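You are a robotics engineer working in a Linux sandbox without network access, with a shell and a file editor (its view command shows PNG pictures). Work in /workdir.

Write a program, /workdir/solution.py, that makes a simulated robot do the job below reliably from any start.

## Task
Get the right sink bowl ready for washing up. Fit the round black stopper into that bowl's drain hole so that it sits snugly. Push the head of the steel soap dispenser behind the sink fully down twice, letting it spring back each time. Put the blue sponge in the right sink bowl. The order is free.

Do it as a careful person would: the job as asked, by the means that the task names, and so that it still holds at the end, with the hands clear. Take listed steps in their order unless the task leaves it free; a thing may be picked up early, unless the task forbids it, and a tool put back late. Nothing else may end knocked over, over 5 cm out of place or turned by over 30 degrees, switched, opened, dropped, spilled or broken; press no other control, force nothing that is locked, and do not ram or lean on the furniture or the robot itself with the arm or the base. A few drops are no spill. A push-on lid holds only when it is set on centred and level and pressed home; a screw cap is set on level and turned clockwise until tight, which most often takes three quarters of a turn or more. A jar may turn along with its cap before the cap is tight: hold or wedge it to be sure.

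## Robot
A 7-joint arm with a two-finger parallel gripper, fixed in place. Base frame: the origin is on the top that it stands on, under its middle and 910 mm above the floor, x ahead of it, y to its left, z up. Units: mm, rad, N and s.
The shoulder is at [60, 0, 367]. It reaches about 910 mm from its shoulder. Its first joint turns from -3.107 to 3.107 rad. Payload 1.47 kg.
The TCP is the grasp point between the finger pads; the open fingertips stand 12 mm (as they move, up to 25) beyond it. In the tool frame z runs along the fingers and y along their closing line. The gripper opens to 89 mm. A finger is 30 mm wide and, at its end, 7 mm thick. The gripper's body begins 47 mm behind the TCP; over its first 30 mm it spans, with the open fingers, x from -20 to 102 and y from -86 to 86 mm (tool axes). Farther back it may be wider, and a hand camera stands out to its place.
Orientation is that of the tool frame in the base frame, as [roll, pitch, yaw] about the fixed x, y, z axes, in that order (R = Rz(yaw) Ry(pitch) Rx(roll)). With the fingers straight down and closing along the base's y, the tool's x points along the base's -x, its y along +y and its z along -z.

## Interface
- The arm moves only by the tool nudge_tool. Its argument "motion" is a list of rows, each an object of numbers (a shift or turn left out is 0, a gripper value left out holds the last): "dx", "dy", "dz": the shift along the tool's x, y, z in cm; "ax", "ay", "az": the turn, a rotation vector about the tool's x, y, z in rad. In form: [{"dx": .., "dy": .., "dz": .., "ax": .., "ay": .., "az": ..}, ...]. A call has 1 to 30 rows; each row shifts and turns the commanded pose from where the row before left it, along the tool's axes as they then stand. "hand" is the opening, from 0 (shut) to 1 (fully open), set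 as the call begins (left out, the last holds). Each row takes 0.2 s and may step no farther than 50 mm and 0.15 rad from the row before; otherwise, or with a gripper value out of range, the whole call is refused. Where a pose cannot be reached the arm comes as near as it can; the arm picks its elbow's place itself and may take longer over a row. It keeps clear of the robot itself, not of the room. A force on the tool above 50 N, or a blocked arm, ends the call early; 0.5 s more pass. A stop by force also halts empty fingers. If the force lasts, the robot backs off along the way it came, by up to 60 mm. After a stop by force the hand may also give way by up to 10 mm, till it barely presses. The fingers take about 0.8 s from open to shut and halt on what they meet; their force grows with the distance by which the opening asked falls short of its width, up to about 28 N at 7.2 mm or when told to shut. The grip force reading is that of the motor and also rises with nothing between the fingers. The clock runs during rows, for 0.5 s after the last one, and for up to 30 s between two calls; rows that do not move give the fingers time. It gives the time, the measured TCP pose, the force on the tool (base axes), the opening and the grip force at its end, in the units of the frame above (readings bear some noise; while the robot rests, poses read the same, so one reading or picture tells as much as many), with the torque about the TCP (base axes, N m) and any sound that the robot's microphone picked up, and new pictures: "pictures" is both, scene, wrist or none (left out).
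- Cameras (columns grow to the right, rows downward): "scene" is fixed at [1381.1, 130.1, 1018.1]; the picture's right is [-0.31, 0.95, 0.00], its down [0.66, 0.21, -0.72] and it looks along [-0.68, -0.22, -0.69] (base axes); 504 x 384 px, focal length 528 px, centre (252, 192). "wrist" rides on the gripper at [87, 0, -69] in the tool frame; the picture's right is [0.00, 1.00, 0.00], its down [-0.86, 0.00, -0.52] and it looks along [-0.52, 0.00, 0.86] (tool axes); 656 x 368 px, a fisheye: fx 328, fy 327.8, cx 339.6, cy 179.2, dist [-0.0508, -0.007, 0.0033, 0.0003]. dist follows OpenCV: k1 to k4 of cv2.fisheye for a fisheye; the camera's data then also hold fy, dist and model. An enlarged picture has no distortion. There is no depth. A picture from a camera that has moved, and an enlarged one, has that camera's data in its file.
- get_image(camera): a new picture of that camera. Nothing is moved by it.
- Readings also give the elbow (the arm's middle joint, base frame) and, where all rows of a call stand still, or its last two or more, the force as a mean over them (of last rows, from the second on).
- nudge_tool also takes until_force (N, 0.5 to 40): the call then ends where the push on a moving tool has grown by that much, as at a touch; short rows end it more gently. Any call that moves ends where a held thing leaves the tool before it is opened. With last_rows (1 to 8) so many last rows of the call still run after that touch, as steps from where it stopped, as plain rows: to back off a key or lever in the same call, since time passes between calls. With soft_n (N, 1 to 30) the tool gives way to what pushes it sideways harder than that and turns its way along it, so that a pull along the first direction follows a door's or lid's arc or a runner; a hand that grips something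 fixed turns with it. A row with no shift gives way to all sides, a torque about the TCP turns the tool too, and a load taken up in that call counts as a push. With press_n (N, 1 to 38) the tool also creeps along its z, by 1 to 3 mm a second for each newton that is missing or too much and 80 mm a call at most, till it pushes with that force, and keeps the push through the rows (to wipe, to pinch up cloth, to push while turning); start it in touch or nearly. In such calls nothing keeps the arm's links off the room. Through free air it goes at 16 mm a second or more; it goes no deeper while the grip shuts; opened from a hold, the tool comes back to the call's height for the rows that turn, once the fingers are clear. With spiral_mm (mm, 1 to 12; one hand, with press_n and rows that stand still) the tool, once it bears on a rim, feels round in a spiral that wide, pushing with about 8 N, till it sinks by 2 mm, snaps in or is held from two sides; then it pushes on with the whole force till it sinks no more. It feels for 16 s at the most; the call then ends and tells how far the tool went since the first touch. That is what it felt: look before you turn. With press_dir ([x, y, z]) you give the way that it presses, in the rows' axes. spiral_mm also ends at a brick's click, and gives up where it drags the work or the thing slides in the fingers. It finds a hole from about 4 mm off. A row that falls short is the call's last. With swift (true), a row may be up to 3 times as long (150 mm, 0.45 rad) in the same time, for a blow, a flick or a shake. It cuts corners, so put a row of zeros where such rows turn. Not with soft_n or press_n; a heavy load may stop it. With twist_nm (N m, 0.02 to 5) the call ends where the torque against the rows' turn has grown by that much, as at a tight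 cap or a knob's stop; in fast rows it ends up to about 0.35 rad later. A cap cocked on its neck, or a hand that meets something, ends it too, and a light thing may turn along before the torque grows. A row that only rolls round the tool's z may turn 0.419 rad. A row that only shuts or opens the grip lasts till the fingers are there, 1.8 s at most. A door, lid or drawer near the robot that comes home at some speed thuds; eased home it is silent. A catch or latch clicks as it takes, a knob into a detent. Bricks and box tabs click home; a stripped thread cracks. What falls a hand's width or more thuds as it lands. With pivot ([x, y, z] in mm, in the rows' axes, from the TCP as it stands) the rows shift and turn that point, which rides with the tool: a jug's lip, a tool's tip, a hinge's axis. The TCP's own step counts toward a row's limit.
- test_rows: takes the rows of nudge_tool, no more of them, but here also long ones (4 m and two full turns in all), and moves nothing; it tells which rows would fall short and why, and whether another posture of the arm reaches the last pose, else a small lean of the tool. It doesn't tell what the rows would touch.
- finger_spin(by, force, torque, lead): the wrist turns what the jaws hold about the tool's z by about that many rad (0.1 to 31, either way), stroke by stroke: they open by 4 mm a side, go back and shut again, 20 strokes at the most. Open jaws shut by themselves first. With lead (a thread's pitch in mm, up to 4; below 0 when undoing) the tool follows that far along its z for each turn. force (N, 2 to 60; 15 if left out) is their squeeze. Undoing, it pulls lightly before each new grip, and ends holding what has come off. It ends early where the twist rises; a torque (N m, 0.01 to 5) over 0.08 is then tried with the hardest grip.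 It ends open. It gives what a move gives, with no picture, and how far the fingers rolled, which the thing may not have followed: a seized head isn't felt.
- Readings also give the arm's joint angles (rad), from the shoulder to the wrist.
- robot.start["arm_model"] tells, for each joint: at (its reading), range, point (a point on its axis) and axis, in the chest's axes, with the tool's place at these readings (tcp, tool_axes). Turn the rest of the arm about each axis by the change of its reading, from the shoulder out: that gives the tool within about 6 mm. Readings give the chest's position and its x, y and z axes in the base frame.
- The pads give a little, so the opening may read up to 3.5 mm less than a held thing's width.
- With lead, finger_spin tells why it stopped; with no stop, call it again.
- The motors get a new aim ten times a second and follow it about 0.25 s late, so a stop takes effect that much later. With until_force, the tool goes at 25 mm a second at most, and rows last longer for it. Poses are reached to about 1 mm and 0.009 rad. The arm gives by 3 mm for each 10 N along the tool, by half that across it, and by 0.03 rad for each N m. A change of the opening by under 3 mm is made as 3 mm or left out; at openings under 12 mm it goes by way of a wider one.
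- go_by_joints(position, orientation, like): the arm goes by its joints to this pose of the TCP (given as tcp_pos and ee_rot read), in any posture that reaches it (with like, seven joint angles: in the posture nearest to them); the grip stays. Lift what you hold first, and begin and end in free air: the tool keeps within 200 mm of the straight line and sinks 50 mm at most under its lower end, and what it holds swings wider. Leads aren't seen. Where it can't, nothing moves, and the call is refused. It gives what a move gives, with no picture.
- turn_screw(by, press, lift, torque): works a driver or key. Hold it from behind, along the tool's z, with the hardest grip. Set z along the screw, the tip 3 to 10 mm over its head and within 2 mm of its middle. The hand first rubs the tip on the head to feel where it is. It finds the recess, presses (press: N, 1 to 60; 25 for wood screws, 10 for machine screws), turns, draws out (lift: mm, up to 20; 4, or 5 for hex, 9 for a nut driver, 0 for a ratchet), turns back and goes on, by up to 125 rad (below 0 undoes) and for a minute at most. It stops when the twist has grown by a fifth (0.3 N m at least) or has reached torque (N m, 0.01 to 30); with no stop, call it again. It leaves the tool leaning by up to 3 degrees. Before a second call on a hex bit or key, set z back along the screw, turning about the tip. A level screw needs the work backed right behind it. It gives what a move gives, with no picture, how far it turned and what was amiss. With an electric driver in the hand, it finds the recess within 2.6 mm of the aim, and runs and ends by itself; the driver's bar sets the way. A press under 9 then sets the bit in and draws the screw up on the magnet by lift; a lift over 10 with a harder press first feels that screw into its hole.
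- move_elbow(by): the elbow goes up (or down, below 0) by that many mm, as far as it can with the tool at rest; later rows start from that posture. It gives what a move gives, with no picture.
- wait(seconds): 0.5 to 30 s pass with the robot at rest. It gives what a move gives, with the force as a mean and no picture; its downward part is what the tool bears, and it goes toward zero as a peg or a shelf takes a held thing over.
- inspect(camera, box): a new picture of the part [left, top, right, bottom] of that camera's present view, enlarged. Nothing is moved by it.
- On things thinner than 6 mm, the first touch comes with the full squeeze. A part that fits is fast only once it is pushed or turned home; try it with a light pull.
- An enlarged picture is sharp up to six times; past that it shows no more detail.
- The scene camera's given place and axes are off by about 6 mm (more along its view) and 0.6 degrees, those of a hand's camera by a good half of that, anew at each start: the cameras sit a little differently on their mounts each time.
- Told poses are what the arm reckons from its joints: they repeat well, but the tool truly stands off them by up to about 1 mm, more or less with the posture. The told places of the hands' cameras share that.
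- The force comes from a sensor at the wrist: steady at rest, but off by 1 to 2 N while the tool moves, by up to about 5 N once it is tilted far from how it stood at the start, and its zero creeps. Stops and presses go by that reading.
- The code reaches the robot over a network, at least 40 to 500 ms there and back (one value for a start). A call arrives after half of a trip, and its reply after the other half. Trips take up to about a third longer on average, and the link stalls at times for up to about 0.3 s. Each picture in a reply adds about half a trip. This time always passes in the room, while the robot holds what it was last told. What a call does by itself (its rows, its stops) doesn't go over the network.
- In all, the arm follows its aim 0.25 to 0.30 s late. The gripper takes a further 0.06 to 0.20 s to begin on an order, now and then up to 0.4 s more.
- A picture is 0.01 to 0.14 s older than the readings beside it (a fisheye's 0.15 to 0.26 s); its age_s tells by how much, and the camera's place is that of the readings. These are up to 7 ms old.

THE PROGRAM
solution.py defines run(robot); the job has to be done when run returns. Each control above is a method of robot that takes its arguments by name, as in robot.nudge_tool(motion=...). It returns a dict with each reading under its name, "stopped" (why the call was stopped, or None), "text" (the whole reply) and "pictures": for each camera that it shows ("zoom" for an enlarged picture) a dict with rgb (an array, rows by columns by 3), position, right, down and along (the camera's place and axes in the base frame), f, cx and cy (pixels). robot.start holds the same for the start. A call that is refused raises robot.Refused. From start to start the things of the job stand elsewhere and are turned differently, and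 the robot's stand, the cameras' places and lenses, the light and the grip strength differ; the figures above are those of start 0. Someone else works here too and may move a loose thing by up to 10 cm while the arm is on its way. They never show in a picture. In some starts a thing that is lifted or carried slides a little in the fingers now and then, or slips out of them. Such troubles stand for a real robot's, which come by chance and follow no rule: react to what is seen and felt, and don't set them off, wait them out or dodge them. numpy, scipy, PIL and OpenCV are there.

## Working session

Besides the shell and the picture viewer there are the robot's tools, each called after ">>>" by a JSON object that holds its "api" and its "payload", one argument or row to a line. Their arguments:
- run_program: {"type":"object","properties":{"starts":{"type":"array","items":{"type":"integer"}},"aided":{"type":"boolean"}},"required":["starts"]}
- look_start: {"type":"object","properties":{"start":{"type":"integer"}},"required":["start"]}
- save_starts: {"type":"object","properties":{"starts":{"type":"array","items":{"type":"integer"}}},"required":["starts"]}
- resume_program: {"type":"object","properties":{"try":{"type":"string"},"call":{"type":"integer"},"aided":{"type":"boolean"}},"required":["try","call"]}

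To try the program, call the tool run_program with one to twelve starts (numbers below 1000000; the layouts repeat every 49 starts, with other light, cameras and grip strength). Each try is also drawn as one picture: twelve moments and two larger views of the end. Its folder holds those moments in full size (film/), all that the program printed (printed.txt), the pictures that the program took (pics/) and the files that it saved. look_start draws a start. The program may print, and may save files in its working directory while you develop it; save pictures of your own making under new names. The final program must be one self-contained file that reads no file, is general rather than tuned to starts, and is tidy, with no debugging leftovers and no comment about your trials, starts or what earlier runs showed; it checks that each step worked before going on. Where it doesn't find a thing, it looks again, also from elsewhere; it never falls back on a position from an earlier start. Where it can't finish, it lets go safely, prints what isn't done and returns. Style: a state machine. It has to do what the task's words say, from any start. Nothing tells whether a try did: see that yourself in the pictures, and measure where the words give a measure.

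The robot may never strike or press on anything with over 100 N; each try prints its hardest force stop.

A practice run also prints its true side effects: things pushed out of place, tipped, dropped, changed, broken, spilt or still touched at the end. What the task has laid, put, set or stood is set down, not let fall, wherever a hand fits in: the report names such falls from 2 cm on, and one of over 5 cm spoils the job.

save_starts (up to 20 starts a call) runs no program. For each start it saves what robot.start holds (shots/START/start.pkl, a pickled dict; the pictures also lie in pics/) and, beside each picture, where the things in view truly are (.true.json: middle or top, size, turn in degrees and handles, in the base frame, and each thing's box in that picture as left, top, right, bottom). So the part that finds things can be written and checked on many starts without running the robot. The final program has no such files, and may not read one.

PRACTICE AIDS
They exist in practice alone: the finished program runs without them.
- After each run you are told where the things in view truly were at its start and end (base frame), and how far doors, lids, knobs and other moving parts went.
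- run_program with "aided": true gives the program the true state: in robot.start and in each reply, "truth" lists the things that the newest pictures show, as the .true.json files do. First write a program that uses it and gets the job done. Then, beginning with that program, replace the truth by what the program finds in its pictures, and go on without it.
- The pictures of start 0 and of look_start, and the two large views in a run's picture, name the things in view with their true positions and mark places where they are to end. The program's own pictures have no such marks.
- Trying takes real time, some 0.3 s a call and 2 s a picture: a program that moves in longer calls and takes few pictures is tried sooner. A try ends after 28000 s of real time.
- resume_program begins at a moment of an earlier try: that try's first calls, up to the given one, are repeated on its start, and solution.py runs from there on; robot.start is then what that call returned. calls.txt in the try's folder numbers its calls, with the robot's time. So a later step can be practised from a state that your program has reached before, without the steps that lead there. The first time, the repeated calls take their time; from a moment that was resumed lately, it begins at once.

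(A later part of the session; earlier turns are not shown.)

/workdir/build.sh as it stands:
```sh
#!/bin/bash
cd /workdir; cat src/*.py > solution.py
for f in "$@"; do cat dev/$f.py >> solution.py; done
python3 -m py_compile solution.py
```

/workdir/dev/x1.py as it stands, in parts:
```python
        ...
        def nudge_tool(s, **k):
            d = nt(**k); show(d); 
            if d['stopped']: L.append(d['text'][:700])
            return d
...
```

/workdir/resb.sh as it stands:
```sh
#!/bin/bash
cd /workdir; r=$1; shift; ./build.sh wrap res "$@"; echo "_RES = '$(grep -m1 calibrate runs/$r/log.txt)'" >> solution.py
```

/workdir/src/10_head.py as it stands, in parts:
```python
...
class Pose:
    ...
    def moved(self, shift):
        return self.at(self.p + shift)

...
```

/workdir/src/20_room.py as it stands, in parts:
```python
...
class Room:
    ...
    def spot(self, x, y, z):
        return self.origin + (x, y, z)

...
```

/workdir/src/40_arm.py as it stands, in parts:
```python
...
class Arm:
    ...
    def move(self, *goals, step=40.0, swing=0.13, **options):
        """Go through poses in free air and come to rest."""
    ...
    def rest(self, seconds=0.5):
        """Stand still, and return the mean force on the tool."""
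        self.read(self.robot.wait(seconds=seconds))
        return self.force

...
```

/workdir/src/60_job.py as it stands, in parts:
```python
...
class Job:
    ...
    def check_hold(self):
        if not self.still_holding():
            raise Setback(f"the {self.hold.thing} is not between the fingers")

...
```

>>> {"api": "resume_program", "payload": {
  "try": "022_start102",
  "call": 37,
  "aided": true
}}

```text
start 102: the program ran to its end; ended at 65 s after 1 calls; force stops 0; side effects: none; picture: runs/023_start102/film.png
truly, at the start (base frame, mm): sink stopper middle [562.0, 58.0, 9.0], turned -154.0 degrees; disposer mouth top [571.0, -202.0, -238.0], turned -180.0 degrees; soap pump middle [585.0, -420.0, 81.0], slid to -0.0 (shut 0.0, open 14.0); scrub sponge middle [681.0, -392.0, 10.0]; right sink bowl top [577.0, -175.0, -224.0], turned -180.0 degrees
truly, at the end (base frame, mm): sink stopper middle [645.0, -234.0, -216.0], turned -144.0 degrees; disposer mouth top [571.0, -202.0, -238.0], turned -180.0 degrees; soap pump middle [585.0, -420.0, 81.0], slid to -0.0 (shut 0.0, open 14.0); scrub sponge middle [681.0, -392.0, 10.0]; right sink bowl top [577.0, -175.0, -224.0], turned -180.0 degrees; round trivet middle [277.0, -188.0, 3.0], turned -180.0 degrees; soap pump collar middle [569.0, -426.0, 49.0], turned to 0.0 degrees (shut 0.0, open 70.0); soap dish middle [443.0, -412.0, 10.0], turned -180.0 degrees; tap heat knob middle [773.0, -374.0, 50.0], turned to 0.0 degrees (shut 0.0, open 60.0); tap spout middle [773.0, -332.0, 315.0], turned to 0.0 degrees (shut -50.0, open 50.0); white bowl middle [915.0, -87.0, -187.0], turned -180.0 degrees; strainer basket middle [882.0, -179.0, -212.0], turned 180.0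 degrees
truly, parts that move: soap pump slides from 0 (shut) to 14 (open) mm: -0 at the start, -0 to -0 on the way, -0 at the end; tap spout turns from -50 (shut) to 50 (open) degrees: 0 at the start, 0 to 0 on the way, 0 at the end; tap lever turns from 0 (shut) to 30 (open) degrees: 0 at the start, 0 to 0 on the way, 0 at the end; soap pump collar turns from 0 (shut) to 70 (open) degrees: 0 at the start, 0 to 0 on the way, 0 at the end; tap heat knob turns from 0 (shut) to 60 (open) degrees: 0 at the start, 0 to 0 on the way, 0 at the end; disposer button slides from 0 (shut) to 6 (open) mm: -0 at the start, -0 to -0 on the way, -0 at the end; disposer plate turns from 0 (shut) to 360 (open) degrees: 0 at the start, 0 to 0 on the way, 0 at the end; right sink cupboard door turns from 0 (shut) to 100 (open) degrees: 0 at the start, 0 to 0 on the way, 0 at the end
```

>>> {"api": "resume_program", "payload": {
  "try": "022_start102",
  "call": 58,
  "aided": true
}}

```text
start 102: the program ran to its end; ended at 113 s after 1 calls; force stops 0; side effects: none; picture: runs/024_start102/film.png
truly, at the start (base frame, mm): sink stopper middle [562.0, 58.0, 9.0], turned -154.0 degrees; disposer mouth top [571.0, -202.0, -238.0], turned -180.0 degrees; soap pump middle [585.0, -420.0, 81.0], slid to -0.0 (shut 0.0, open 14.0); scrub sponge middle [681.0, -392.0, 10.0]; right sink bowl top [577.0, -175.0, -224.0], turned -180.0 degrees
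truly, at the end (base frame, mm): sink stopper middle [559.0, -244.0, -216.0], turned -21.0 degrees; soap pump middle [585.0, -420.0, 81.0], slid to -0.0 (shut 0.0, open 14.0); scrub sponge middle [681.0, -392.0, 10.0]; soap pump collar middle [569.0, -426.0, 49.0], turned to 0.0 degrees (shut 0.0, open 70.0); soap dish middle [443.0, -412.0, 10.0], turned -180.0 degrees; tap heat knob middle [773.0, -374.0, 50.0], turned to 0.0 degrees (shut 0.0, open 60.0); disposer plate middle [571.0, -202.0, -379.0], turned to 0.0 degrees (shut 0.0, open 360.0); round trivet middle [277.0, -188.0, 3.0], turned -180.0 degrees; strainer basket middle [882.0, -179.0, -212.0], turned 180.0 degrees; disposer button middle [225.0, -380.0, 13.0], slid to -0.0 (shut 0.0, open 6.0); white bowl middle [915.0, -87.0, -187.0], turned -180.0 degrees; dish brush middle [973.0, -453.0, 20.0], turned -177.0 degrees; tap spout middle [773.0, -332.0, 315.0], turned to 0.0 degrees (shut -50.0, open 50.0)
truly, parts that move: soap pump slides from 0 (shut) to 14 (open) mm: -0 at the start, -0 to -0 on the way, -0 at the end; soap pump collar turns from 0 (shut) to 70 (open) degrees: 0 at the start, 0 to 0 on the way, 0 at the end; tap heat knob turns from 0 (shut) to 60 (open) degrees: 0 at the start, 0 to 0 on the way, 0 at the end; tap spout turns from -50 (shut) to 50 (open) degrees: 0 at the start, 0 to 0 on the way, 0 at the end; disposer plate turns from 0 (shut) to 360 (open) degrees: 0 at the start, 0 to 0 on the way, 0 at the end; right sink cupboard door turns from 0 (shut) to 100 (open) degrees: 0 at the start, 0 to 0 on the way, 0 at the end; disposer button slides from 0 (shut) to 6 (open) mm: -0 at the start, -0 to -0 on the way, -0 at the end
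```

>>> {"api": "resume_program", "payload": {
  "try": "022_start102",
  "call": 79,
  "aided": true
}}

```text
start 102: the program ran to its end; ended at 151 s after 1 calls; force stops 0; side effects: stopper was dropped, not set down; picture: runs/025_start102/film.png
truly, at the start (base frame, mm): sink stopper middle [562.0, 58.0, 9.0], turned -154.0 degrees; disposer mouth top [571.0, -202.0, -238.0], turned -180.0 degrees; soap pump middle [585.0, -420.0, 81.0], slid to -0.0 (shut 0.0, open 14.0); scrub sponge middle [681.0, -392.0, 10.0]; right sink bowl top [577.0, -175.0, -224.0], turned -180.0 degrees
truly, at the end (base frame, mm): sink stopper middle [503.0, -208.0, -216.0], turned -23.0 degrees; disposer mouth top [571.0, -202.0, -238.0], turned -180.0 degrees; soap pump middle [585.0, -420.0, 81.0], slid to -0.0 (shut 0.0, open 14.0); scrub sponge middle [681.0, -392.0, 10.0]; right sink bowl top [577.0, -175.0, -224.0], turned -180.0 degrees; disposer plate middle [571.0, -202.0, -379.0], turned to 0.0 degrees (shut 0.0, open 360.0); strainer basket middle [882.0, -179.0, -212.0], turned 180.0 degrees; soap dish middle [443.0, -412.0, 10.0], turned -180.0 degrees; soap pump collar middle [569.0, -426.0, 49.0], turned to 0.0 degrees (shut 0.0, open 70.0); round trivet middle [277.0, -188.0, 3.0], turned -180.0 degrees; white bowl middle [915.0, -87.0, -187.0], turned -180.0 degrees; right sink cupboard door middle [519.0, 89.0, -415.0], turned to 0.0 degrees (shut 0.0, open 100.0); tap heat knob middle [773.0, -374.0, 50.0], turned to 0.0 degrees (shut 0.0, open 60.0)
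truly, parts that move: soap pump slides from 0 (shut) to 14 (open) mm: -0 at the start, -0 to -0 on the way, -0 at the end; soap pump collar turns from 0 (shut) to 70 (open) degrees: 0 at the start, 0 to 0 on the way, 0 at the end; tap heat knob turns from 0 (shut) to 60 (open) degrees: 0 at the start, 0 to 0 on the way, 0 at the end; disposer button slides from 0 (shut) to 6 (open) mm: -0 at the start, -0 to -0 on the way, -0 at the end; tap spout turns from -50 (shut) to 50 (open) degrees: 0 at the start, 0 to 0 on the way, 0 at the end; right sink cupboard door turns from 0 (shut) to 100 (open) degrees: 0 at the start, 0 to 0 on the way, 0 at the end; disposer plate turns from 0 (shut) to 360 (open) degrees: 0 at the start, 0 to 0 on the way, 0 at the end
```

View /workdir/runs/025_start102/film.png

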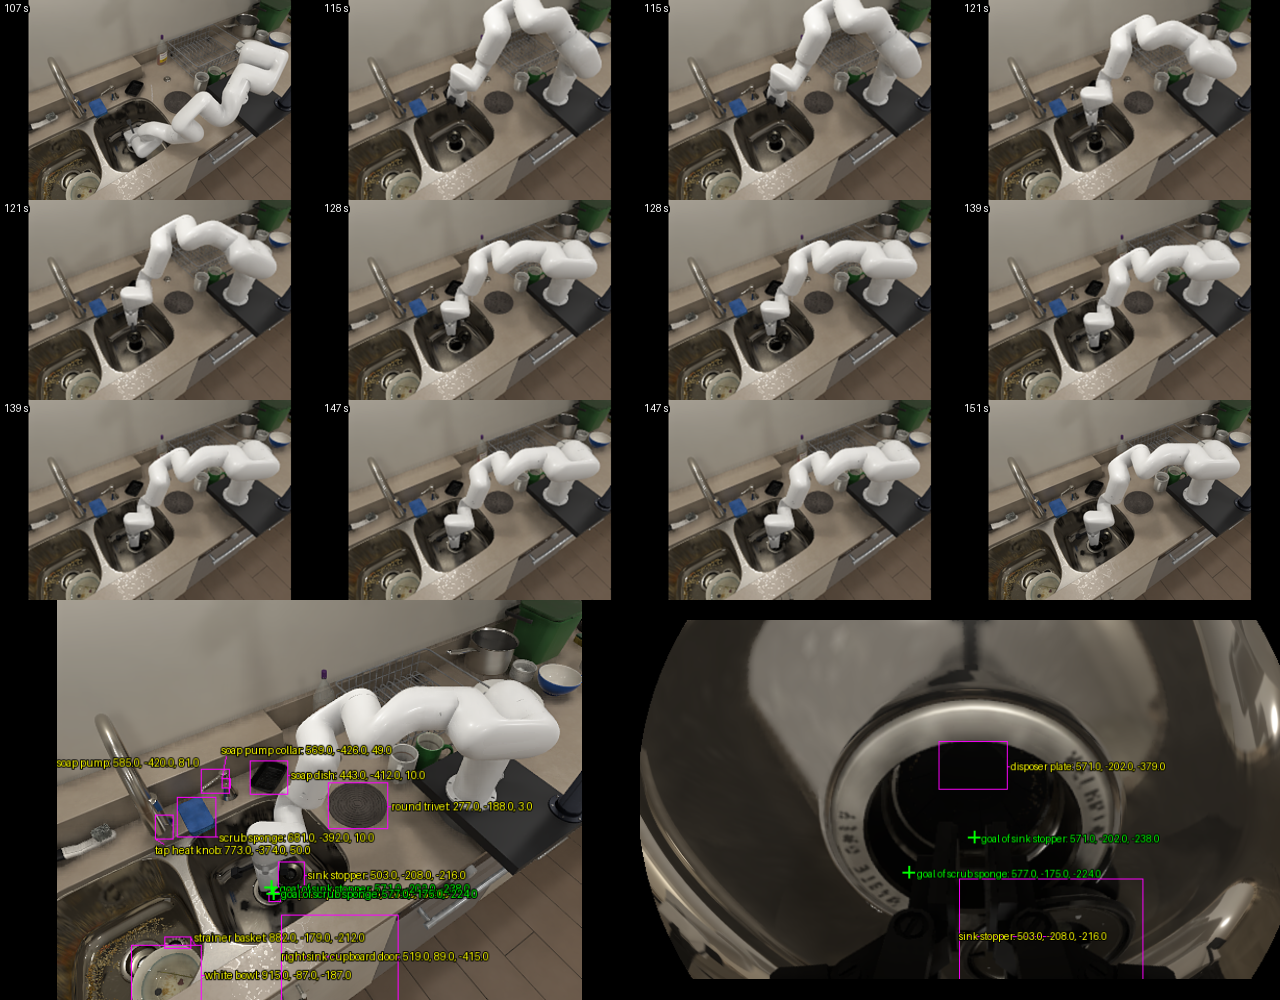

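```bash
cd /workdir && ls runs/025_start102 runs/025_start102/film; sed -n 30,85p runs/022_start102/calls.txt | tr '\n' ';'; echo;  sed -n 30,85p runs/025_start102/calls.txt | tr '\n' ';'
```

```text
runs/025_start102:
calls.txt
film
film.png
printed.txt
solution.py

runs/025_start102/film:
00_107s.png
01_115s.png
02_115s.png
03_121s.png
04_121s.png
05_128s.png
06_128s.png
07_139s.png
08_139s.png
09_147s.png
10_147s.png
11_151s.png
30 49.7 s nudge_tool;31 53.7 s nudge_tool;32 55.4 s nudge_tool;33 57.0 s nudge_tool;34 58.7 s nudge_tool;35 60.4 s wait;36 61.9 s nudge_tool;37 63.5 s nudge_tool;38 65.2 s nudge_tool;39 65.4 s get_image;40 65.7 s inspect;41 71.2 s nudge_tool;42 71.4 s get_image;43 71.8 s inspect;44 72.2 s inspect;45 76.5 s nudge_tool;46 76.6 s get_image;47 76.9 s inspect;48 80.0 s nudge_tool;49 81.2 s nudge_tool;50 82.3 s nudge_tool;51 85.1 s nudge_tool;52 86.8 s nudge_tool;53 93.6 s nudge_tool;54 100.4 s nudge_tool;55 101.8 s nudge_tool;56 105.4 s nudge_tool;57 107.1 s nudge_tool;58 110.9 s nudge_tool;59 114.4 s nudge_tool;60 114.6 s get_image;61 115.0 s inspect;62 120.0 s nudge_tool;63 120.2 s get_image;64 120.7 s inspect;65 122.4 s nudge_tool;66 122.5 s get_image;67 122.8 s inspect;68 124.4 s nudge_tool;69 128.2 s nudge_tool;70 129.9 s nudge_tool;71 131.5 s nudge_tool;72 133.2 s nudge_tool;73 134.3 s nudge_tool;74 138.3 s nudge_tool;75 141.1 s nudge_tool;76 142.2 s nudge_tool;77 143.4 s nudge_tool;78 144.7 s nudge_tool;79 146.5 s nudge_tool;80 147.8 s nudge_tool;81 148.0 s get_image;82 148.3 s inspect;83 152.8 s nudge_tool;84 153.0 s get_image;85 153.3 s inspect;
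30 49.7 s nudge_tool;31 53.7 s nudge_tool;32 55.4 s nudge_tool;33 57.0 s nudge_tool;34 58.7 s nudge_tool;35 60.4 s wait;36 61.9 s nudge_tool;37 63.5 s nudge_tool;38 65.2 s nudge_tool;39 65.4 s get_image;40 65.7 s inspect;41 71.2 s nudge_tool;42 71.4 s get_image;43 71.8 s inspect;44 72.2 s inspect;45 76.5 s nudge_tool;46 76.6 s get_image;47 76.9 s inspect;48 80.0 s nudge_tool;49 81.2 s nudge_tool;50 82.3 s nudge_tool;51 85.1 s nudge_tool;52 86.8 s nudge_tool;53 93.6 s nudge_tool;54 100.4 s nudge_tool;55 101.8 s nudge_tool;56 105.4 s nudge_tool;57 107.1 s nudge_tool;58 111.0 s nudge_tool;59 114.5 s nudge_tool;60 114.7 s get_image;61 115.1 s inspect;62 120.0 s nudge_tool;63 120.1 s get_image;64 120.6 s inspect;65 122.4 s nudge_tool;66 122.6 s get_image;67 122.9 s inspect;68 124.4 s nudge_tool;69 128.4 s nudge_tool;70 130.1 s nudge_tool;71 131.7 s nudge_tool;72 133.4 s nudge_tool;73 134.5 s nudge_tool;74 138.7 s nudge_tool;75 143.4 s nudge_tool;76 144.6 s nudge_tool;77 145.7 s nudge_tool;78 147.4 s nudge_tool;79 149.2 s nudge_tool;80 150.8 s wait;
```

```bash
cd /workdir && cat > solution.py <<'E'
def run(robot):
    for _ in range(4):
        robot.wait(seconds=25.0)
E
```

```text
(no output)
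```

>>> {"api": "resume_program", "payload": {
  "try": "022_start102",
  "call": 58
}}

```text
start 102: the program ran to its end; ended at 214 s after 4 calls; force stops 0; side effects: none; picture: runs/026_start102/film.png
truly, at the start (base frame, mm): sink stopper middle [562.0, 58.0, 9.0], turned -154.0 degrees; disposer mouth top [571.0, -202.0, -238.0], turned -180.0 degrees; soap pump middle [585.0, -420.0, 81.0], slid to -0.0 (shut 0.0, open 14.0); scrub sponge middle [681.0, -392.0, 10.0]; right sink bowl top [577.0, -175.0, -224.0], turned -180.0 degrees
truly, at the end (base frame, mm): sink stopper middle [559.0, -244.0, -216.0], turned -21.0 degrees; soap pump middle [585.0, -420.0, 81.0], slid to -0.0 (shut 0.0, open 14.0); scrub sponge middle [681.0, -392.0, 10.0]; soap pump collar middle [569.0, -426.0, 49.0], turned to 0.0 degrees (shut 0.0, open 70.0); soap dish middle [443.0, -412.0, 10.0], turned -180.0 degrees; tap heat knob middle [773.0, -374.0, 50.0], turned to 0.0 degrees (shut 0.0, open 60.0); disposer plate middle [571.0, -202.0, -379.0], turned to 0.0 degrees (shut 0.0, open 360.0); round trivet middle [277.0, -188.0, 3.0], turned -180.0 degrees; strainer basket middle [882.0, -179.0, -212.0], turned 180.0 degrees; disposer button middle [225.0, -380.0, 13.0], slid to -0.0 (shut 0.0, open 6.0); white bowl middle [915.0, -87.0, -187.0], turned -180.0 degrees; dish brush middle [973.0, -453.0, 20.0], turned -177.0 degrees; tap spout middle [773.0, -332.0, 315.0], turned to 0.0 degrees (shut -50.0, open 50.0)
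truly, parts that move: soap pump slides from 0 (shut) to 14 (open) mm: -0 at the start, -0 to -0 on the way, -0 at the end; soap pump collar turns from 0 (shut) to 70 (open) degrees: 0 at the start, 0 to 0 on the way, 0 at the end; tap heat knob turns from 0 (shut) to 60 (open) degrees: 0 at the start, 0 to 0 on the way, 0 at the end; disposer button slides from 0 (shut) to 6 (open) mm: -0 at the start, -0 to -0 on the way, -0 at the end; tap spout turns from -50 (shut) to 50 (open) degrees: 0 at the start, 0 to 0 on the way, 0 at the end; disposer plate turns from 0 (shut) to 360 (open) degrees: 0 at the start, 0 to 0 on the way, 0 at the end
```

>>> {"api": "resume_program", "payload": {
  "try": "016_start63",
  "call": 37
}}

```text
start 63: the program ran to its end; ended at 153 s after 4 calls; force stops 0; side effects: none; picture: runs/027_start63/film.png
truly, at the start (base frame, mm): sink stopper middle [388.0, 72.0, 9.0], turned -126.0 degrees; disposer mouth top [521.0, -202.0, -238.0], turned 180.0 degrees; soap pump middle [535.0, -421.0, 81.0], slid to -0.0 (shut 0.0, open 14.0); scrub sponge middle [631.0, -392.0, 10.0]; right sink bowl top [527.0, -176.0, -224.0], turned 180.0 degrees; tap spout middle [723.0, -332.0, 315.0], turned to 0.0 degrees (shut -50.0, open 50.0)
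truly, at the end (base frame, mm): sink stopper middle [565.0, -274.0, -215.0], turned -108.0 degrees; disposer mouth top [521.0, -202.0, -238.0], turned 180.0 degrees; soap pump middle [535.0, -421.0, 81.0], slid to -0.0 (shut 0.0, open 14.0); scrub sponge middle [631.0, -392.0, 10.0]; right sink bowl top [527.0, -176.0, -224.0], turned 180.0 degrees; round trivet middle [226.0, -188.0, 3.0], turned 180.0 degrees; soap dish middle [392.0, -412.0, 10.0], turned 180.0 degrees; soap pump collar middle [519.0, -426.0, 49.0], turned to 0.0 degrees (shut 0.0, open 70.0); tap heat knob middle [723.0, -374.0, 50.0], turned to 0.0 degrees (shut 0.0, open 60.0); tap lever middle [723.0, -366.0, 122.0], turned to 0.0 degrees (shut 0.0, open 30.0); disposer button middle [175.0, -380.0, 13.0], slid to -0.0 (shut 0.0, open 6.0); dirty mug middle [65.0, -200.0, 48.0], turned 35.0 degrees; tap spout middle [723.0, -332.0, 315.0], turned to 0.0 degrees (shut -50.0, open 50.0); disposer plate middle [521.0, -202.0, -379.0], turned to 0.0 degrees (shut 0.0, open 360.0)
truly, parts that move: soap pump slides from 0 (shut) to 14 (open) mm: -0 at the start, -0 to -0 on the way, -0 at the end; tap spout turns from -50 (shut) to 50 (open) degrees: 0 at the start, 0 to 0 on the way, 0 at the end; tap lever turns from 0 (shut) to 30 (open) degrees: 0 at the start, 0 to 0 on the way, 0 at the end; soap pump collar turns from 0 (shut) to 70 (open) degrees: 0 at the start, 0 to 0 on the way, 0 at the end; tap heat knob turns from 0 (shut) to 60 (open) degrees: 0 at the start, 0 to 0 on the way, 0 at the end; disposer button slides from 0 (shut) to 6 (open) mm: -0 at the start, -0 to -0 on the way, -0 at the end; disposer plate turns from 0 (shut) to 360 (open) degrees: 0 at the start, 0 to 0 on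 the way, 0 at the end; right sink cupboard door turns from 0 (shut) to 100 (open) degrees: 0 at the start, 0 to 0 on the way, 0 at the end
```

```bash
cd /workdir && ./resb.sh 016_start63
```

```text
(no output)
```

>>> {"api": "resume_program", "payload": {
  "try": "016_start63",
  "call": 37,
  "aided": true
}}

```text
start 63: the program ran to its end; ended at 110 s after 40 calls; force stops 0; side effects: stopper was dropped, not set down; picture: runs/028_start63/film.png
truly, at the start (base frame, mm): sink stopper middle [388.0, 72.0, 9.0], turned -126.0 degrees; disposer mouth top [521.0, -202.0, -238.0], turned 180.0 degrees; soap pump middle [535.0, -421.0, 81.0], slid to -0.0 (shut 0.0, open 14.0); scrub sponge middle [631.0, -392.0, 10.0]; right sink bowl top [527.0, -176.0, -224.0], turned 180.0 degrees; tap spout middle [723.0, -332.0, 315.0], turned to 0.0 degrees (shut -50.0, open 50.0)
truly, at the end (base frame, mm): sink stopper middle [521.0, -203.0, -228.0], turned -108.0 degrees; disposer mouth top [521.0, -202.0, -238.0], turned 180.0 degrees; soap pump middle [535.0, -421.0, 81.0], slid to -0.0 (shut 0.0, open 14.0); scrub sponge middle [631.0, -392.0, 10.0]; right sink bowl top [527.0, -176.0, -224.0], turned 180.0 degrees; round trivet middle [226.0, -188.0, 3.0], turned 180.0 degrees; tap spout middle [723.0, -332.0, 315.0], turned to 0.0 degrees (shut -50.0, open 50.0); soap dish middle [392.0, -412.0, 10.0], turned 180.0 degrees; soap pump collar middle [519.0, -426.0, 49.0], turned to 0.0 degrees (shut 0.0, open 70.0); dirty mug middle [65.0, -200.0, 48.0], turned 35.0 degrees; disposer button middle [175.0, -380.0, 13.0], slid to -0.0 (shut 0.0, open 6.0)
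truly, parts that move: soap pump slides from 0 (shut) to 14 (open) mm: -0 at the start, -0 to -0 on the way, -0 at the end; tap spout turns from -50 (shut) to 50 (open) degrees: 0 at the start, 0 to 0 on the way, 0 at the end; soap pump collar turns from 0 (shut) to 70 (open) degrees: 0 at the start, 0 to 0 on the way, 0 at the end; tap heat knob turns from 0 (shut) to 60 (open) degrees: 0 at the start, 0 to 0 on the way, 0 at the end; tap lever turns from 0 (shut) to 30 (open) degrees: 0 at the start, 0 to 0 on the way, 0 at the end; disposer button slides from 0 (shut) to 6 (open) mm: -0 at the start, -0 to -0 on the way, -0 at the end; disposer plate turns from 0 (shut) to 360 (open) degrees: 0 at the start, 0 to 0 on the way, 0 at the end; right sink cupboard door turns from 0 (shut) to 100 (open) degrees: 0 at the start, 0 to 0 on the way, 0 at the end
Not done: the soap pump was pressed home 0 of 2 times
Not done: the sponge is not set down in the right bowl
```

```bash
cd /workdir && ./resb.sh 022_start102
```

```text
(no output)
```

>>> {"api": "resume_program", "payload": {
  "try": "022_start102",
  "call": 58,
  "aided": true
}}

```text
start 102: the program ran to its end; ended at 199 s after 52 calls; force stops 0; side effects: stopper was dropped, not set down; picture: runs/029_start102/film.png
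truly, at the start (base frame, mm): sink stopper middle [562.0, 58.0, 9.0], turned -154.0 degrees; disposer mouth top [571.0, -202.0, -238.0], turned -180.0 degrees; soap pump middle [585.0, -420.0, 81.0], slid to -0.0 (shut 0.0, open 14.0); scrub sponge middle [681.0, -392.0, 10.0]; right sink bowl top [577.0, -175.0, -224.0], turned -180.0 degrees
truly, at the end (base frame, mm): sink stopper middle [571.0, -201.0, -228.0], turned -18.0 degrees; disposer mouth top [571.0, -202.0, -238.0], turned -180.0 degrees; soap pump middle [585.0, -420.0, 81.0], slid to -0.0 (shut 0.0, open 14.0); scrub sponge middle [681.0, -392.0, 10.0]; right sink bowl top [577.0, -175.0, -224.0], turned -180.0 degrees; round trivet middle [277.0, -188.0, 3.0], turned -180.0 degrees; tap spout middle [773.0, -332.0, 315.0], turned to 0.0 degrees (shut -50.0, open 50.0); soap dish middle [443.0, -412.0, 10.0], turned -180.0 degrees; soap pump collar middle [569.0, -426.0, 49.0], turned to 0.0 degrees (shut 0.0, open 70.0); dirty mug middle [115.0, -200.0, 48.0], turned 35.0 degrees; disposer button middle [225.0, -380.0, 13.0], slid to -0.0 (shut 0.0, open 6.0)
truly, parts that move: soap pump slides from 0 (shut) to 14 (open) mm: -0 at the start, -0 to -0 on the way, -0 at the end; soap pump collar turns from 0 (shut) to 70 (open) degrees: 0 at the start, 0 to 0 on the way, 0 at the end; tap heat knob turns from 0 (shut) to 60 (open) degrees: 0 at the start, 0 to 0 on the way, 0 at the end; disposer button slides from 0 (shut) to 6 (open) mm: -0 at the start, -0 to -0 on the way, -0 at the end; tap spout turns from -50 (shut) to 50 (open) degrees: 0 at the start, 0 to 0 on the way, 0 at the end; disposer plate turns from 0 (shut) to 360 (open) degrees: 0 at the start, 0 to 0 on the way, 0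 at the end; right sink cupboard door turns from 0 (shut) to 100 (open) degrees: 0 at the start, 0 to 0 on the way, 0 at the end
grip_stopper: the stopper is no longer where it was
Not done: the soap pump was pressed home 0 of 2 times
Not done: the sponge is not set down in the right bowl
```

```bash
cd /workdir && cut -c1-170 runs/029_start102/log.txt | grep -v "measure_rim" | head -60; echo; cut -c1-170 runs/028_start63/log.txt | grep -v "measure_rim" | head -40; grep -h "SOUND" runs/*/log.txt | sort | uniq -c | sort -rn | head
```

```text
== find_stopper t=0 #0
     TRUE stopper [559.0,-244.0,-216.0] -21.0 0
     TRUE  sponge [681.0,-392.0,10.0] [[649,-445,13],[713,-444,13],[713,-338,13],[649,-338,18]]
     spot_stoppers #2 [[ 558.4 -241.2 -208.5] [ 552.4 -179.2 -208.5] [ 594.4 -197.2 -208.5]]
     fin_direction #6 2.78
     measure_stopper #6 Fit([ 558.1 -241.9 -209.4] [0. 0. 1.] [0.34 0.94 0.  ] 0.89)
== grip_stopper t=122 #6
     TRUE stopper [503.0,-210.0,-216.0] -18.0 0
grip_stopper: the stopper is no longer where it was
== recover t=127 #9
== find_stopper t=130 #11
     spot_stoppers #13 [[ 502.4 -207.2 -208.5]]
     fin_direction #17 3.32
     measure_stopper #17 Fit([ 502.6 -208.2 -209.1] [0. 0. 1.] [0.31 0.95 0.  ] 0.85)
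== grip_stopper t=137 #17
       #22 [503.5, -208.4, -196.5] F [-0.1, 0.7, 1.6] gap 7.9 0.0 until_force=3.50 stopped in row 15: the force on the tool chang
       #23 [502.7, -207.9, -196.7] F [0.4, 0.4, -0.6] gap 2.6 25.0 hand=0.00 
     TRUE stopper [502.0,-210.0,-216.0] -18.0 0
     TRUE stopper [502.0,-210.0,-196.0] -18.0 0
== carry_stopper t=150 #24
     TRUE stopper [571.0,-202.0,-205.0] -18.0 0
== seat_stopper t=152 #25
     TRUE stopper [570.0,-202.0,-210.0] -18.0 0
       #27 [570.2, -200.1, -209.2] F [-0.1, 0.1, -0.2] gap 2.6 24.8 until_force=5.00 stopped in row 17: the force on the tool chang
     TRUE stopper [570.0,-202.0,-228.0] -18.0 0
== press_stopper t=157 #27
       #28 [571.8, -200.3, -209.4] F [0.1, -0.2, -0.3] gap 2.6 25.5 until_force=16.00 stopped in row 11: the force on the tool chang
     TRUE stopper [572.0,-202.0,-229.0] -18.0 0
     TRUE stopper [570.0,-202.0,-228.0] -18.0 0
       #30 [568.1, -199.9, -209.1] F [-0.2, 0.1, 0.6] gap 7.9 0.4 hand=0.10 
     TRUE stopper [568.0,-201.0,-229.0] -18.0 0
     TRUE stopper [568.0,-201.0,-228.0] -18.0 0
== check_stopper t=164 #31
     fin_direction #34 2.84
     measure_stopper #34 Fit([ 567.3 -199.7 -222.1] [0. 0. 1.] [0.31 0.95 0.  ] 0.97)
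== centre_stopper t=168 #34
       #39 [566.9, -199.8, -209.3] F [0.0, 0.1, 0.0] gap 8.9 0.1 until_force=3.50 stopped in row 15: the force on the tool chang
     TRUE stopper [568.0,-201.0,-229.0] -18.0 0
       #40 [567.6, -199.8, -208.9] F [2.0, 0.2, -0.5] gap 2.6 24.3 hand=0.00 
     TRUE stopper [568.0,-201.0,-228.0] -18.0 0
     TRUE stopper [570.0,-201.0,-224.0] -18.0 0
     TRUE stopper [571.0,-202.0,-225.0] -18.0 1
== press_stopper t=182 #42
       #43 [571.5, -200.4, -209.5] F [-0.1, 0.4, 1.0] gap 2.6 24.7 until_force=16.00 stopped in row 16: the force on the tool chang
     TRUE stopper [572.0,-202.0,-228.0] -18.0 0
     TRUE stopper [569.0,-201.0,-228.0] -18.0 0
     TRUE stopper [570.0,-202.0,-228.0] -18.0 0
       #47 [570.6, -200.0, -208.9] F [0.3, 0.2, -0.5] gap 7.9 0.1 hand=0.10 
     TRUE stopper [571.0,-201.0,-228.0] -18.0 0
== check_stopper t=192 #48
     fin_direction #51 2.90
     measure_stopper #51 Fit([ 570.4 -199.1 -221.7] [0. 0. 1.] [0.29 0.96 0.  ] 0.92)
== withdraw t=195 #51
Not done: the soap pump was pressed home 0 of 2 times
Not done: the sponge is not set down in the right bowl

== find_stopper t=0 #0
     TRUE stopper [565.0,-274.0,-215.0] -108.0 2
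     TRUE  sponge [631.0,-392.0,10.0] [[599,-445,13],[663,-445,13],[663,-339,13],[599,-339,18]]
     spot_stoppers #2 [[ 561.8 -273.7 -208.5] [ 515.8 -173.7 -208.5]]
     fin_direction #6 5.23
     measure_stopper #6 Fit([ 563.7 -273.7 -208.2] [0.01 0.05 1.  ] [-0.95  0.31 -0.01] 0.90)
== grip_stopper t=60 #6
       #7 [563.1, -270.7, -149.2] F [-0.1, 0.0, 0.0] gap 9.1 0.1 hand=0.10 
       #12 [562.8, -272.5, -194.4] F [0.2, 0.0, 0.6] gap 9.1 0.0 until_force=3.50 stopped in row 14: the force on the tool chang
     TRUE stopper [564.0,-273.0,-215.0] -107.0 1
       #13 [562.7, -272.5, -194.4] F [-0.2, 0.2, 0.1] gap 3.1 24.7 hand=0.00 
     TRUE stopper [563.0,-274.0,-215.0] -108.0 2
     TRUE stopper [564.0,-274.0,-195.0] -108.0 2
== carry_stopper t=71 #14
     TRUE stopper [520.0,-202.0,-205.0] -108.0 1
== seat_stopper t=73 #15
     TRUE stopper [519.0,-203.0,-210.0] -108.0 1
       #17 [519.6, -203.2, -207.7] F [-0.4, 0.3, 0.5] gap 2.9 25.3 until_force=5.00 stopped in row 15: the force on the tool chang
     TRUE stopper [520.0,-203.0,-228.0] -108.0 0
== press_stopper t=77 #17
       #18 [519.5, -203.2, -207.8] F [0.4, 0.0, 0.7] gap 2.9 24.8 until_force=16.00 stopped in row 11: the force on the tool chang
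     TRUE stopper [519.0,-202.0,-228.0] -108.0 1
       #20 [517.9, -201.7, -207.4] F [0.2, 0.1, 0.2] gap 8.1 0.0 hand=0.10 
     TRUE stopper [518.0,-201.0,-228.0] -108.0 0
== check_stopper t=84 #21
       #22 [502.4, -195.1, -101.8] F [0.1, 0.1, -0.3] gap 88.4 0.1 hand=1.00 
     fin_direction #24 3.56
     measure_stopper #24 Fit([ 516.3 -201.8 -221.9] [0. 0. 1.] [-0.95  0.31  0.01] 0.97)
== centre_stopper t=86 #24
       #25 [515.8, -201.8, -163.5] F [0.1, 0.1, 0.2] gap 9.6 0.0 hand=0.10 
       #29 [517.2, -202.1, -207.9] F [-0.3, -0.1, 0.6] gap 9.6 0.1 until_force=3.50 stopped in row 14: the force on the tool chang
     TRUE stopper [518.0,-202.0,-229.0] -108.0 0
       #30 [517.2, -202.1, -208.0] F [-0.2, -0.1, 0.1] gap 2.9 24.9 hand=0.00 
     TRUE stopper [518.0,-202.0,-228.0] -108.0 0
     TRUE stopper [521.0,-202.0,-224.0] -108.0 0
     TRUE stopper [521.0,-203.0,-225.0] -108.0 1
== press_stopper t=97 #32
       #33 [520.5, -202.9, -208.2] F [-0.3, 0.3, 1.1] gap 2.9 25.5 until_force=16.00 stopped in row 13: the force on the tool chang
     TRUE stopper [521.0,-203.0,-228.0] -108.0 0
       #35 [520.5, -203.0, -207.9] F [-1.3, 0.5, 3.8] gap 8.1 0.0 hand=0.10 
```

```bash
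cd /workdir && cat > dev/lift.py <<'E'

_oc = Job.carry_stopper
def _c(self):
    arm = self.arm
    arm.move(arm.aim.moved(90 * UP), step=15.)
    arm.rest(2.0)
    return _oc(self)
Job.carry_stopper = _c
E
./resb.sh 016_start63 lift
```

```text
(no output)
```

>>> {"api": "resume_program", "payload": {
  "try": "016_start63",
  "call": 37
}}

```text
start 63: the program ran to its end; ended at 95 s after 27 calls; force stops 0; side effects: stopper was dropped, not set down; picture: runs/030_start63/film.png
truly, at the start (base frame, mm): sink stopper middle [388.0, 72.0, 9.0], turned -126.0 degrees; disposer mouth top [521.0, -202.0, -238.0], turned 180.0 degrees; soap pump middle [535.0, -421.0, 81.0], slid to -0.0 (shut 0.0, open 14.0); scrub sponge middle [631.0, -392.0, 10.0]; right sink bowl top [527.0, -176.0, -224.0], turned 180.0 degrees; tap spout middle [723.0, -332.0, 315.0], turned to 0.0 degrees (shut -50.0, open 50.0)
truly, at the end (base frame, mm): sink stopper middle [520.0, -202.0, -228.0], turned -108.0 degrees; disposer mouth top [521.0, -202.0, -238.0], turned 180.0 degrees; soap pump middle [535.0, -421.0, 81.0], slid to -0.0 (shut 0.0, open 14.0); scrub sponge middle [631.0, -392.0, 10.0]; right sink bowl top [527.0, -176.0, -224.0], turned 180.0 degrees; round trivet middle [226.0, -188.0, 3.0], turned 180.0 degrees; tap spout middle [723.0, -332.0, 315.0], turned to 0.0 degrees (shut -50.0, open 50.0); soap dish middle [392.0, -412.0, 10.0], turned 180.0 degrees; soap pump collar middle [519.0, -426.0, 49.0], turned to 0.0 degrees (shut 0.0, open 70.0); dirty mug middle [65.0, -200.0, 48.0], turned 35.0 degrees; disposer button middle [175.0, -380.0, 13.0], slid to -0.0 (shut 0.0, open 6.0)
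truly, parts that move: soap pump slides from 0 (shut) to 14 (open) mm: -0 at the start, -0 to -0 on the way, -0 at the end; tap spout turns from -50 (shut) to 50 (open) degrees: 0 at the start, 0 to 0 on the way, 0 at the end; soap pump collar turns from 0 (shut) to 70 (open) degrees: 0 at the start, 0 to 0 on the way, 0 at the end; tap heat knob turns from 0 (shut) to 60 (open) degrees: 0 at the start, 0 to 0 on the way, 0 at the end; tap lever turns from 0 (shut) to 30 (open) degrees: 0 at the start, 0 to 0 on the way, 0 at the end; disposer button slides from 0 (shut) to 6 (open) mm: -0 at the start, -0 to -0 on the way, -0 at the end; disposer plate turns from 0 (shut) to 360 (open) degrees: 0 at the start, 0 to 0 on the way, 0 at the end; right sink cupboard door turns from 0 (shut) to 100 (open) degrees: 0 at the start, 0 to 0 on the way, 0 at the end
Not done: the soap pump was pressed home 0 of 2 times
Not done: the sponge is not set down in the right bowl
```

```bash
cd /workdir && cat > solution.py <<'E'
def run(robot):
    for hand in (0.0, 0.1, 1.0):
        robot.nudge_tool(motion=[{"dx": 0.0}] * 6, hand=hand)
E
```

```text
(no output)
```

>>> {"api": "resume_program", "payload": {
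  "try": "016_start63",
  "call": 37
}}

```text
start 63: the program ran to its end; ended at 58 s after 3 calls; force stops 0; side effects: none; picture: runs/031_start63/film.png
truly, at the start (base frame, mm): sink stopper middle [388.0, 72.0, 9.0], turned -126.0 degrees; disposer mouth top [521.0, -202.0, -238.0], turned 180.0 degrees; soap pump middle [535.0, -421.0, 81.0], slid to -0.0 (shut 0.0, open 14.0); scrub sponge middle [631.0, -392.0, 10.0]; right sink bowl top [527.0, -176.0, -224.0], turned 180.0 degrees; tap spout middle [723.0, -332.0, 315.0], turned to 0.0 degrees (shut -50.0, open 50.0)
truly, at the end (base frame, mm): sink stopper middle [565.0, -274.0, -215.0], turned -108.0 degrees; disposer mouth top [521.0, -202.0, -238.0], turned 180.0 degrees; soap pump middle [535.0, -421.0, 81.0], slid to -0.0 (shut 0.0, open 14.0); scrub sponge middle [631.0, -392.0, 10.0]; right sink bowl top [527.0, -176.0, -224.0], turned 180.0 degrees; round trivet middle [226.0, -188.0, 3.0], turned 180.0 degrees; soap dish middle [392.0, -412.0, 10.0], turned 180.0 degrees; soap pump collar middle [519.0, -426.0, 49.0], turned to 0.0 degrees (shut 0.0, open 70.0); tap heat knob middle [723.0, -374.0, 50.0], turned to 0.0 degrees (shut 0.0, open 60.0); tap lever middle [723.0, -366.0, 122.0], turned to 0.0 degrees (shut 0.0, open 30.0); disposer button middle [175.0, -380.0, 13.0], slid to -0.0 (shut 0.0, open 6.0); dirty mug middle [65.0, -200.0, 48.0], turned 35.0 degrees; tap spout middle [723.0, -332.0, 315.0], turned to 0.0 degrees (shut -50.0, open 50.0); disposer plate middle [521.0, -202.0, -379.0], turned to 0.0 degrees (shut 0.0, open 360.0)
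truly, parts that move: soap pump slides from 0 (shut) to 14 (open) mm: -0 at the start, -0 to -0 on the way, -0 at the end; tap spout turns from -50 (shut) to 50 (open) degrees: 0 at the start, 0 to 0 on the way, 0 at the end; soap pump collar turns from 0 (shut) to 70 (open) degrees: 0 at the start, 0 to 0 on the way, 0 at the end; tap heat knob turns from 0 (shut) to 60 (open) degrees: 0 at the start, 0 to 0 on the way, 0 at the end; tap lever turns from 0 (shut) to 30 (open) degrees: 0 at the start, 0 to 0 on the way, 0 at the end; disposer button slides from 0 (shut) to 6 (open) mm: -0 at the start, -0 to -0 on the way, -0 at the end; disposer plate turns from 0 (shut) to 360 (open) degrees: 0 at the start, 0 to 0 on the way, 0 at the end
```

```bash
cd /workdir && cat > dev/slip.py <<'E'

_tp0 = Job.take_posture
def _tp1(self):
    _tp0(self)
    arm, room = self.arm, self.room
    self.hold = FIN_HOLD
    self.stopper_in_hand = np.array([0, 0, 12.5])
    arm.move(arm.aim.at(room.spot(0, 60, 48)), step=48.)
    arm.move(arm.aim.at(room.spot(0, 90, 48)), arm.aim.at(room.spot(0, 60, 48)), step=8.)
    self.check_hold()
    _p('NO SLIP')
    return 'carry_stopper'
Job.take_posture = _tp1
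E
./resb.sh 022_start102 slip
```

```text
(no output)
```

>>> {"api": "resume_program", "payload": {
  "try": "022_start102",
  "call": 33,
  "aided": true
}}

```text
start 102: the program ran to its end; ended at 103 s after 29 calls; force stops 0; side effects: stopper was dropped, not set down; picture: runs/032_start102/film.png
truly, at the start (base frame, mm): sink stopper middle [562.0, 58.0, 9.0], turned -154.0 degrees; disposer mouth top [571.0, -202.0, -238.0], turned -180.0 degrees; soap pump middle [585.0, -420.0, 81.0], slid to -0.0 (shut 0.0, open 14.0); scrub sponge middle [681.0, -392.0, 10.0]; right sink bowl top [577.0, -175.0, -224.0], turned -180.0 degrees
truly, at the end (base frame, mm): sink stopper middle [571.0, -201.0, -228.0], turned -31.0 degrees; disposer mouth top [571.0, -202.0, -238.0], turned -180.0 degrees; soap pump middle [585.0, -420.0, 81.0], slid to -0.0 (shut 0.0, open 14.0); scrub sponge middle [681.0, -392.0, 10.0]; right sink bowl top [577.0, -175.0, -224.0], turned -180.0 degrees; round trivet middle [277.0, -188.0, 3.0], turned -180.0 degrees; tap spout middle [773.0, -332.0, 315.0], turned to 0.0 degrees (shut -50.0, open 50.0); soap dish middle [443.0, -412.0, 10.0], turned -180.0 degrees; soap pump collar middle [569.0, -426.0, 49.0], turned to 0.0 degrees (shut 0.0, open 70.0); dirty mug middle [115.0, -200.0, 48.0], turned 35.0 degrees; disposer button middle [225.0, -380.0, 13.0], slid to -0.0 (shut 0.0, open 6.0)
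truly, parts that move: soap pump slides from 0 (shut) to 14 (open) mm: -0 at the start, -0 to -0 on the way, -0 at the end; tap spout turns from -50 (shut) to 50 (open) degrees: 0 at the start, 0 to 0 on the way, 0 at the end; tap lever turns from 0 (shut) to 30 (open) degrees: 0 at the start, 0 to 0 on the way, 0 at the end; soap pump collar turns from 0 (shut) to 70 (open) degrees: 0 at the start, 0 to 0 on the way, 0 at the end; tap heat knob turns from 0 (shut) to 60 (open) degrees: 0 at the start, 0 to 0 on the way, 0 at the end; disposer button slides from 0 (shut) to 6 (open) mm: -0 at the start, -0 to -0 on the way, -0 at the end; disposer plate turns from 0 (shut) to 360 (open) degrees: 0 at the start, 0 to 0 on the way, 0 at the end; right sink cupboard door turns from 0 (shut) to 100 (open) degrees: 0 at the start, 0 to 0 on the way, 0 at the end
take_posture: a move was cut short (stopped in row 5: the held thing left the tool; the commanded pose is now 
Not done: the soap pump was pressed home 0 of 2 times
Not done: the sponge is not set down in the right bowl
```

```bash
cd /workdir && cut -c1-170 runs/032_start102/log.txt | grep -v "measure_rim" | head -50
```

```text
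       #1 [571.1, -130.3, 48.3] F [0.1, 0.5, -0.2] gap 0.0 23.0 stopped in row 5: the held thing left the tool
     TRUE stopper [486.0,-302.0,-172.0] 9.0 96
     TRUE  sponge [681.0,-392.0,10.0] [[649,-445,13],[713,-444,13],[713,-338,13],[649,-338,18]]
take_posture: a move was cut short (stopped in row 5: the held thing left the tool; the commanded pose is now the measured one)
== recover t=59 #1
     TRUE stopper [515.0,-217.0,-216.0] -32.0 0
       #3 [571.1, -130.3, 48.3] F [-0.2, -0.2, -0.4] gap 9.9 0.0 hand=0.10 
== find_stopper t=63 #4
       #5 [583.2, -155.4, 46.8] F [0.0, -0.4, -0.2] gap 88.4 0.0 hand=1.00 
     spot_stoppers #6 [[ 516.4 -215.2 -208.5]]
     fin_direction #10 3.48
     measure_stopper #10 Fit([ 514.8 -214.8 -209.3] [0. 0. 1.] [ 0.53  0.85 -0.  ] 0.89)
== grip_stopper t=68 #10
       #15 [515.5, -215.1, -196.3] F [0.0, -0.4, 0.1] gap 8.9 0.1 until_force=3.50 stopped in row 15: the force on the tool chang
     TRUE stopper [516.0,-217.0,-216.0] -32.0 0
       #16 [515.4, -215.2, -196.4] F [-0.3, -0.3, -0.4] gap 2.6 25.2 hand=0.00 
     TRUE stopper [515.0,-216.0,-216.0] -32.0 0
     TRUE stopper [514.0,-216.0,-196.0] -32.0 0
== carry_stopper t=81 #17
     TRUE stopper [570.0,-201.0,-205.0] -32.0 0
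== seat_stopper t=82 #18
     TRUE stopper [570.0,-201.0,-210.0] -32.0 0
       #20 [571.0, -199.9, -208.9] F [-0.1, -0.4, 0.0] gap 2.6 25.1 until_force=5.00 stopped in row 16: the force on the tool chang
     TRUE stopper [571.0,-201.0,-228.0] -32.0 0
== press_stopper t=88 #20
       #21 [571.5, -200.5, -209.1] F [-0.2, -0.2, 0.3] gap 2.6 25.1 until_force=16.00 stopped in row 11: the force on the tool chang
     TRUE stopper [571.0,-202.0,-228.0] -32.0 0
     TRUE stopper [569.0,-201.0,-228.0] -32.0 0
     TRUE stopper [570.0,-201.0,-228.0] -32.0 0
       #24 [570.1, -199.9, -208.9] F [-0.1, -0.1, -0.3] gap 7.9 0.1 hand=0.10 
     TRUE stopper [571.0,-201.0,-229.0] -31.0 0
     TRUE stopper [571.0,-201.0,-228.0] -31.0 0
== check_stopper t=96 #25
     fin_direction #28 3.91
     measure_stopper #28 Fit([ 570.4 -199.4 -222.1] [0. 0. 1.] [0.52 0.86 0.  ] 0.92)
== withdraw t=99 #28
Not done: the soap pump was pressed home 0 of 2 times
Not done: the sponge is not set down in the right bowl
```

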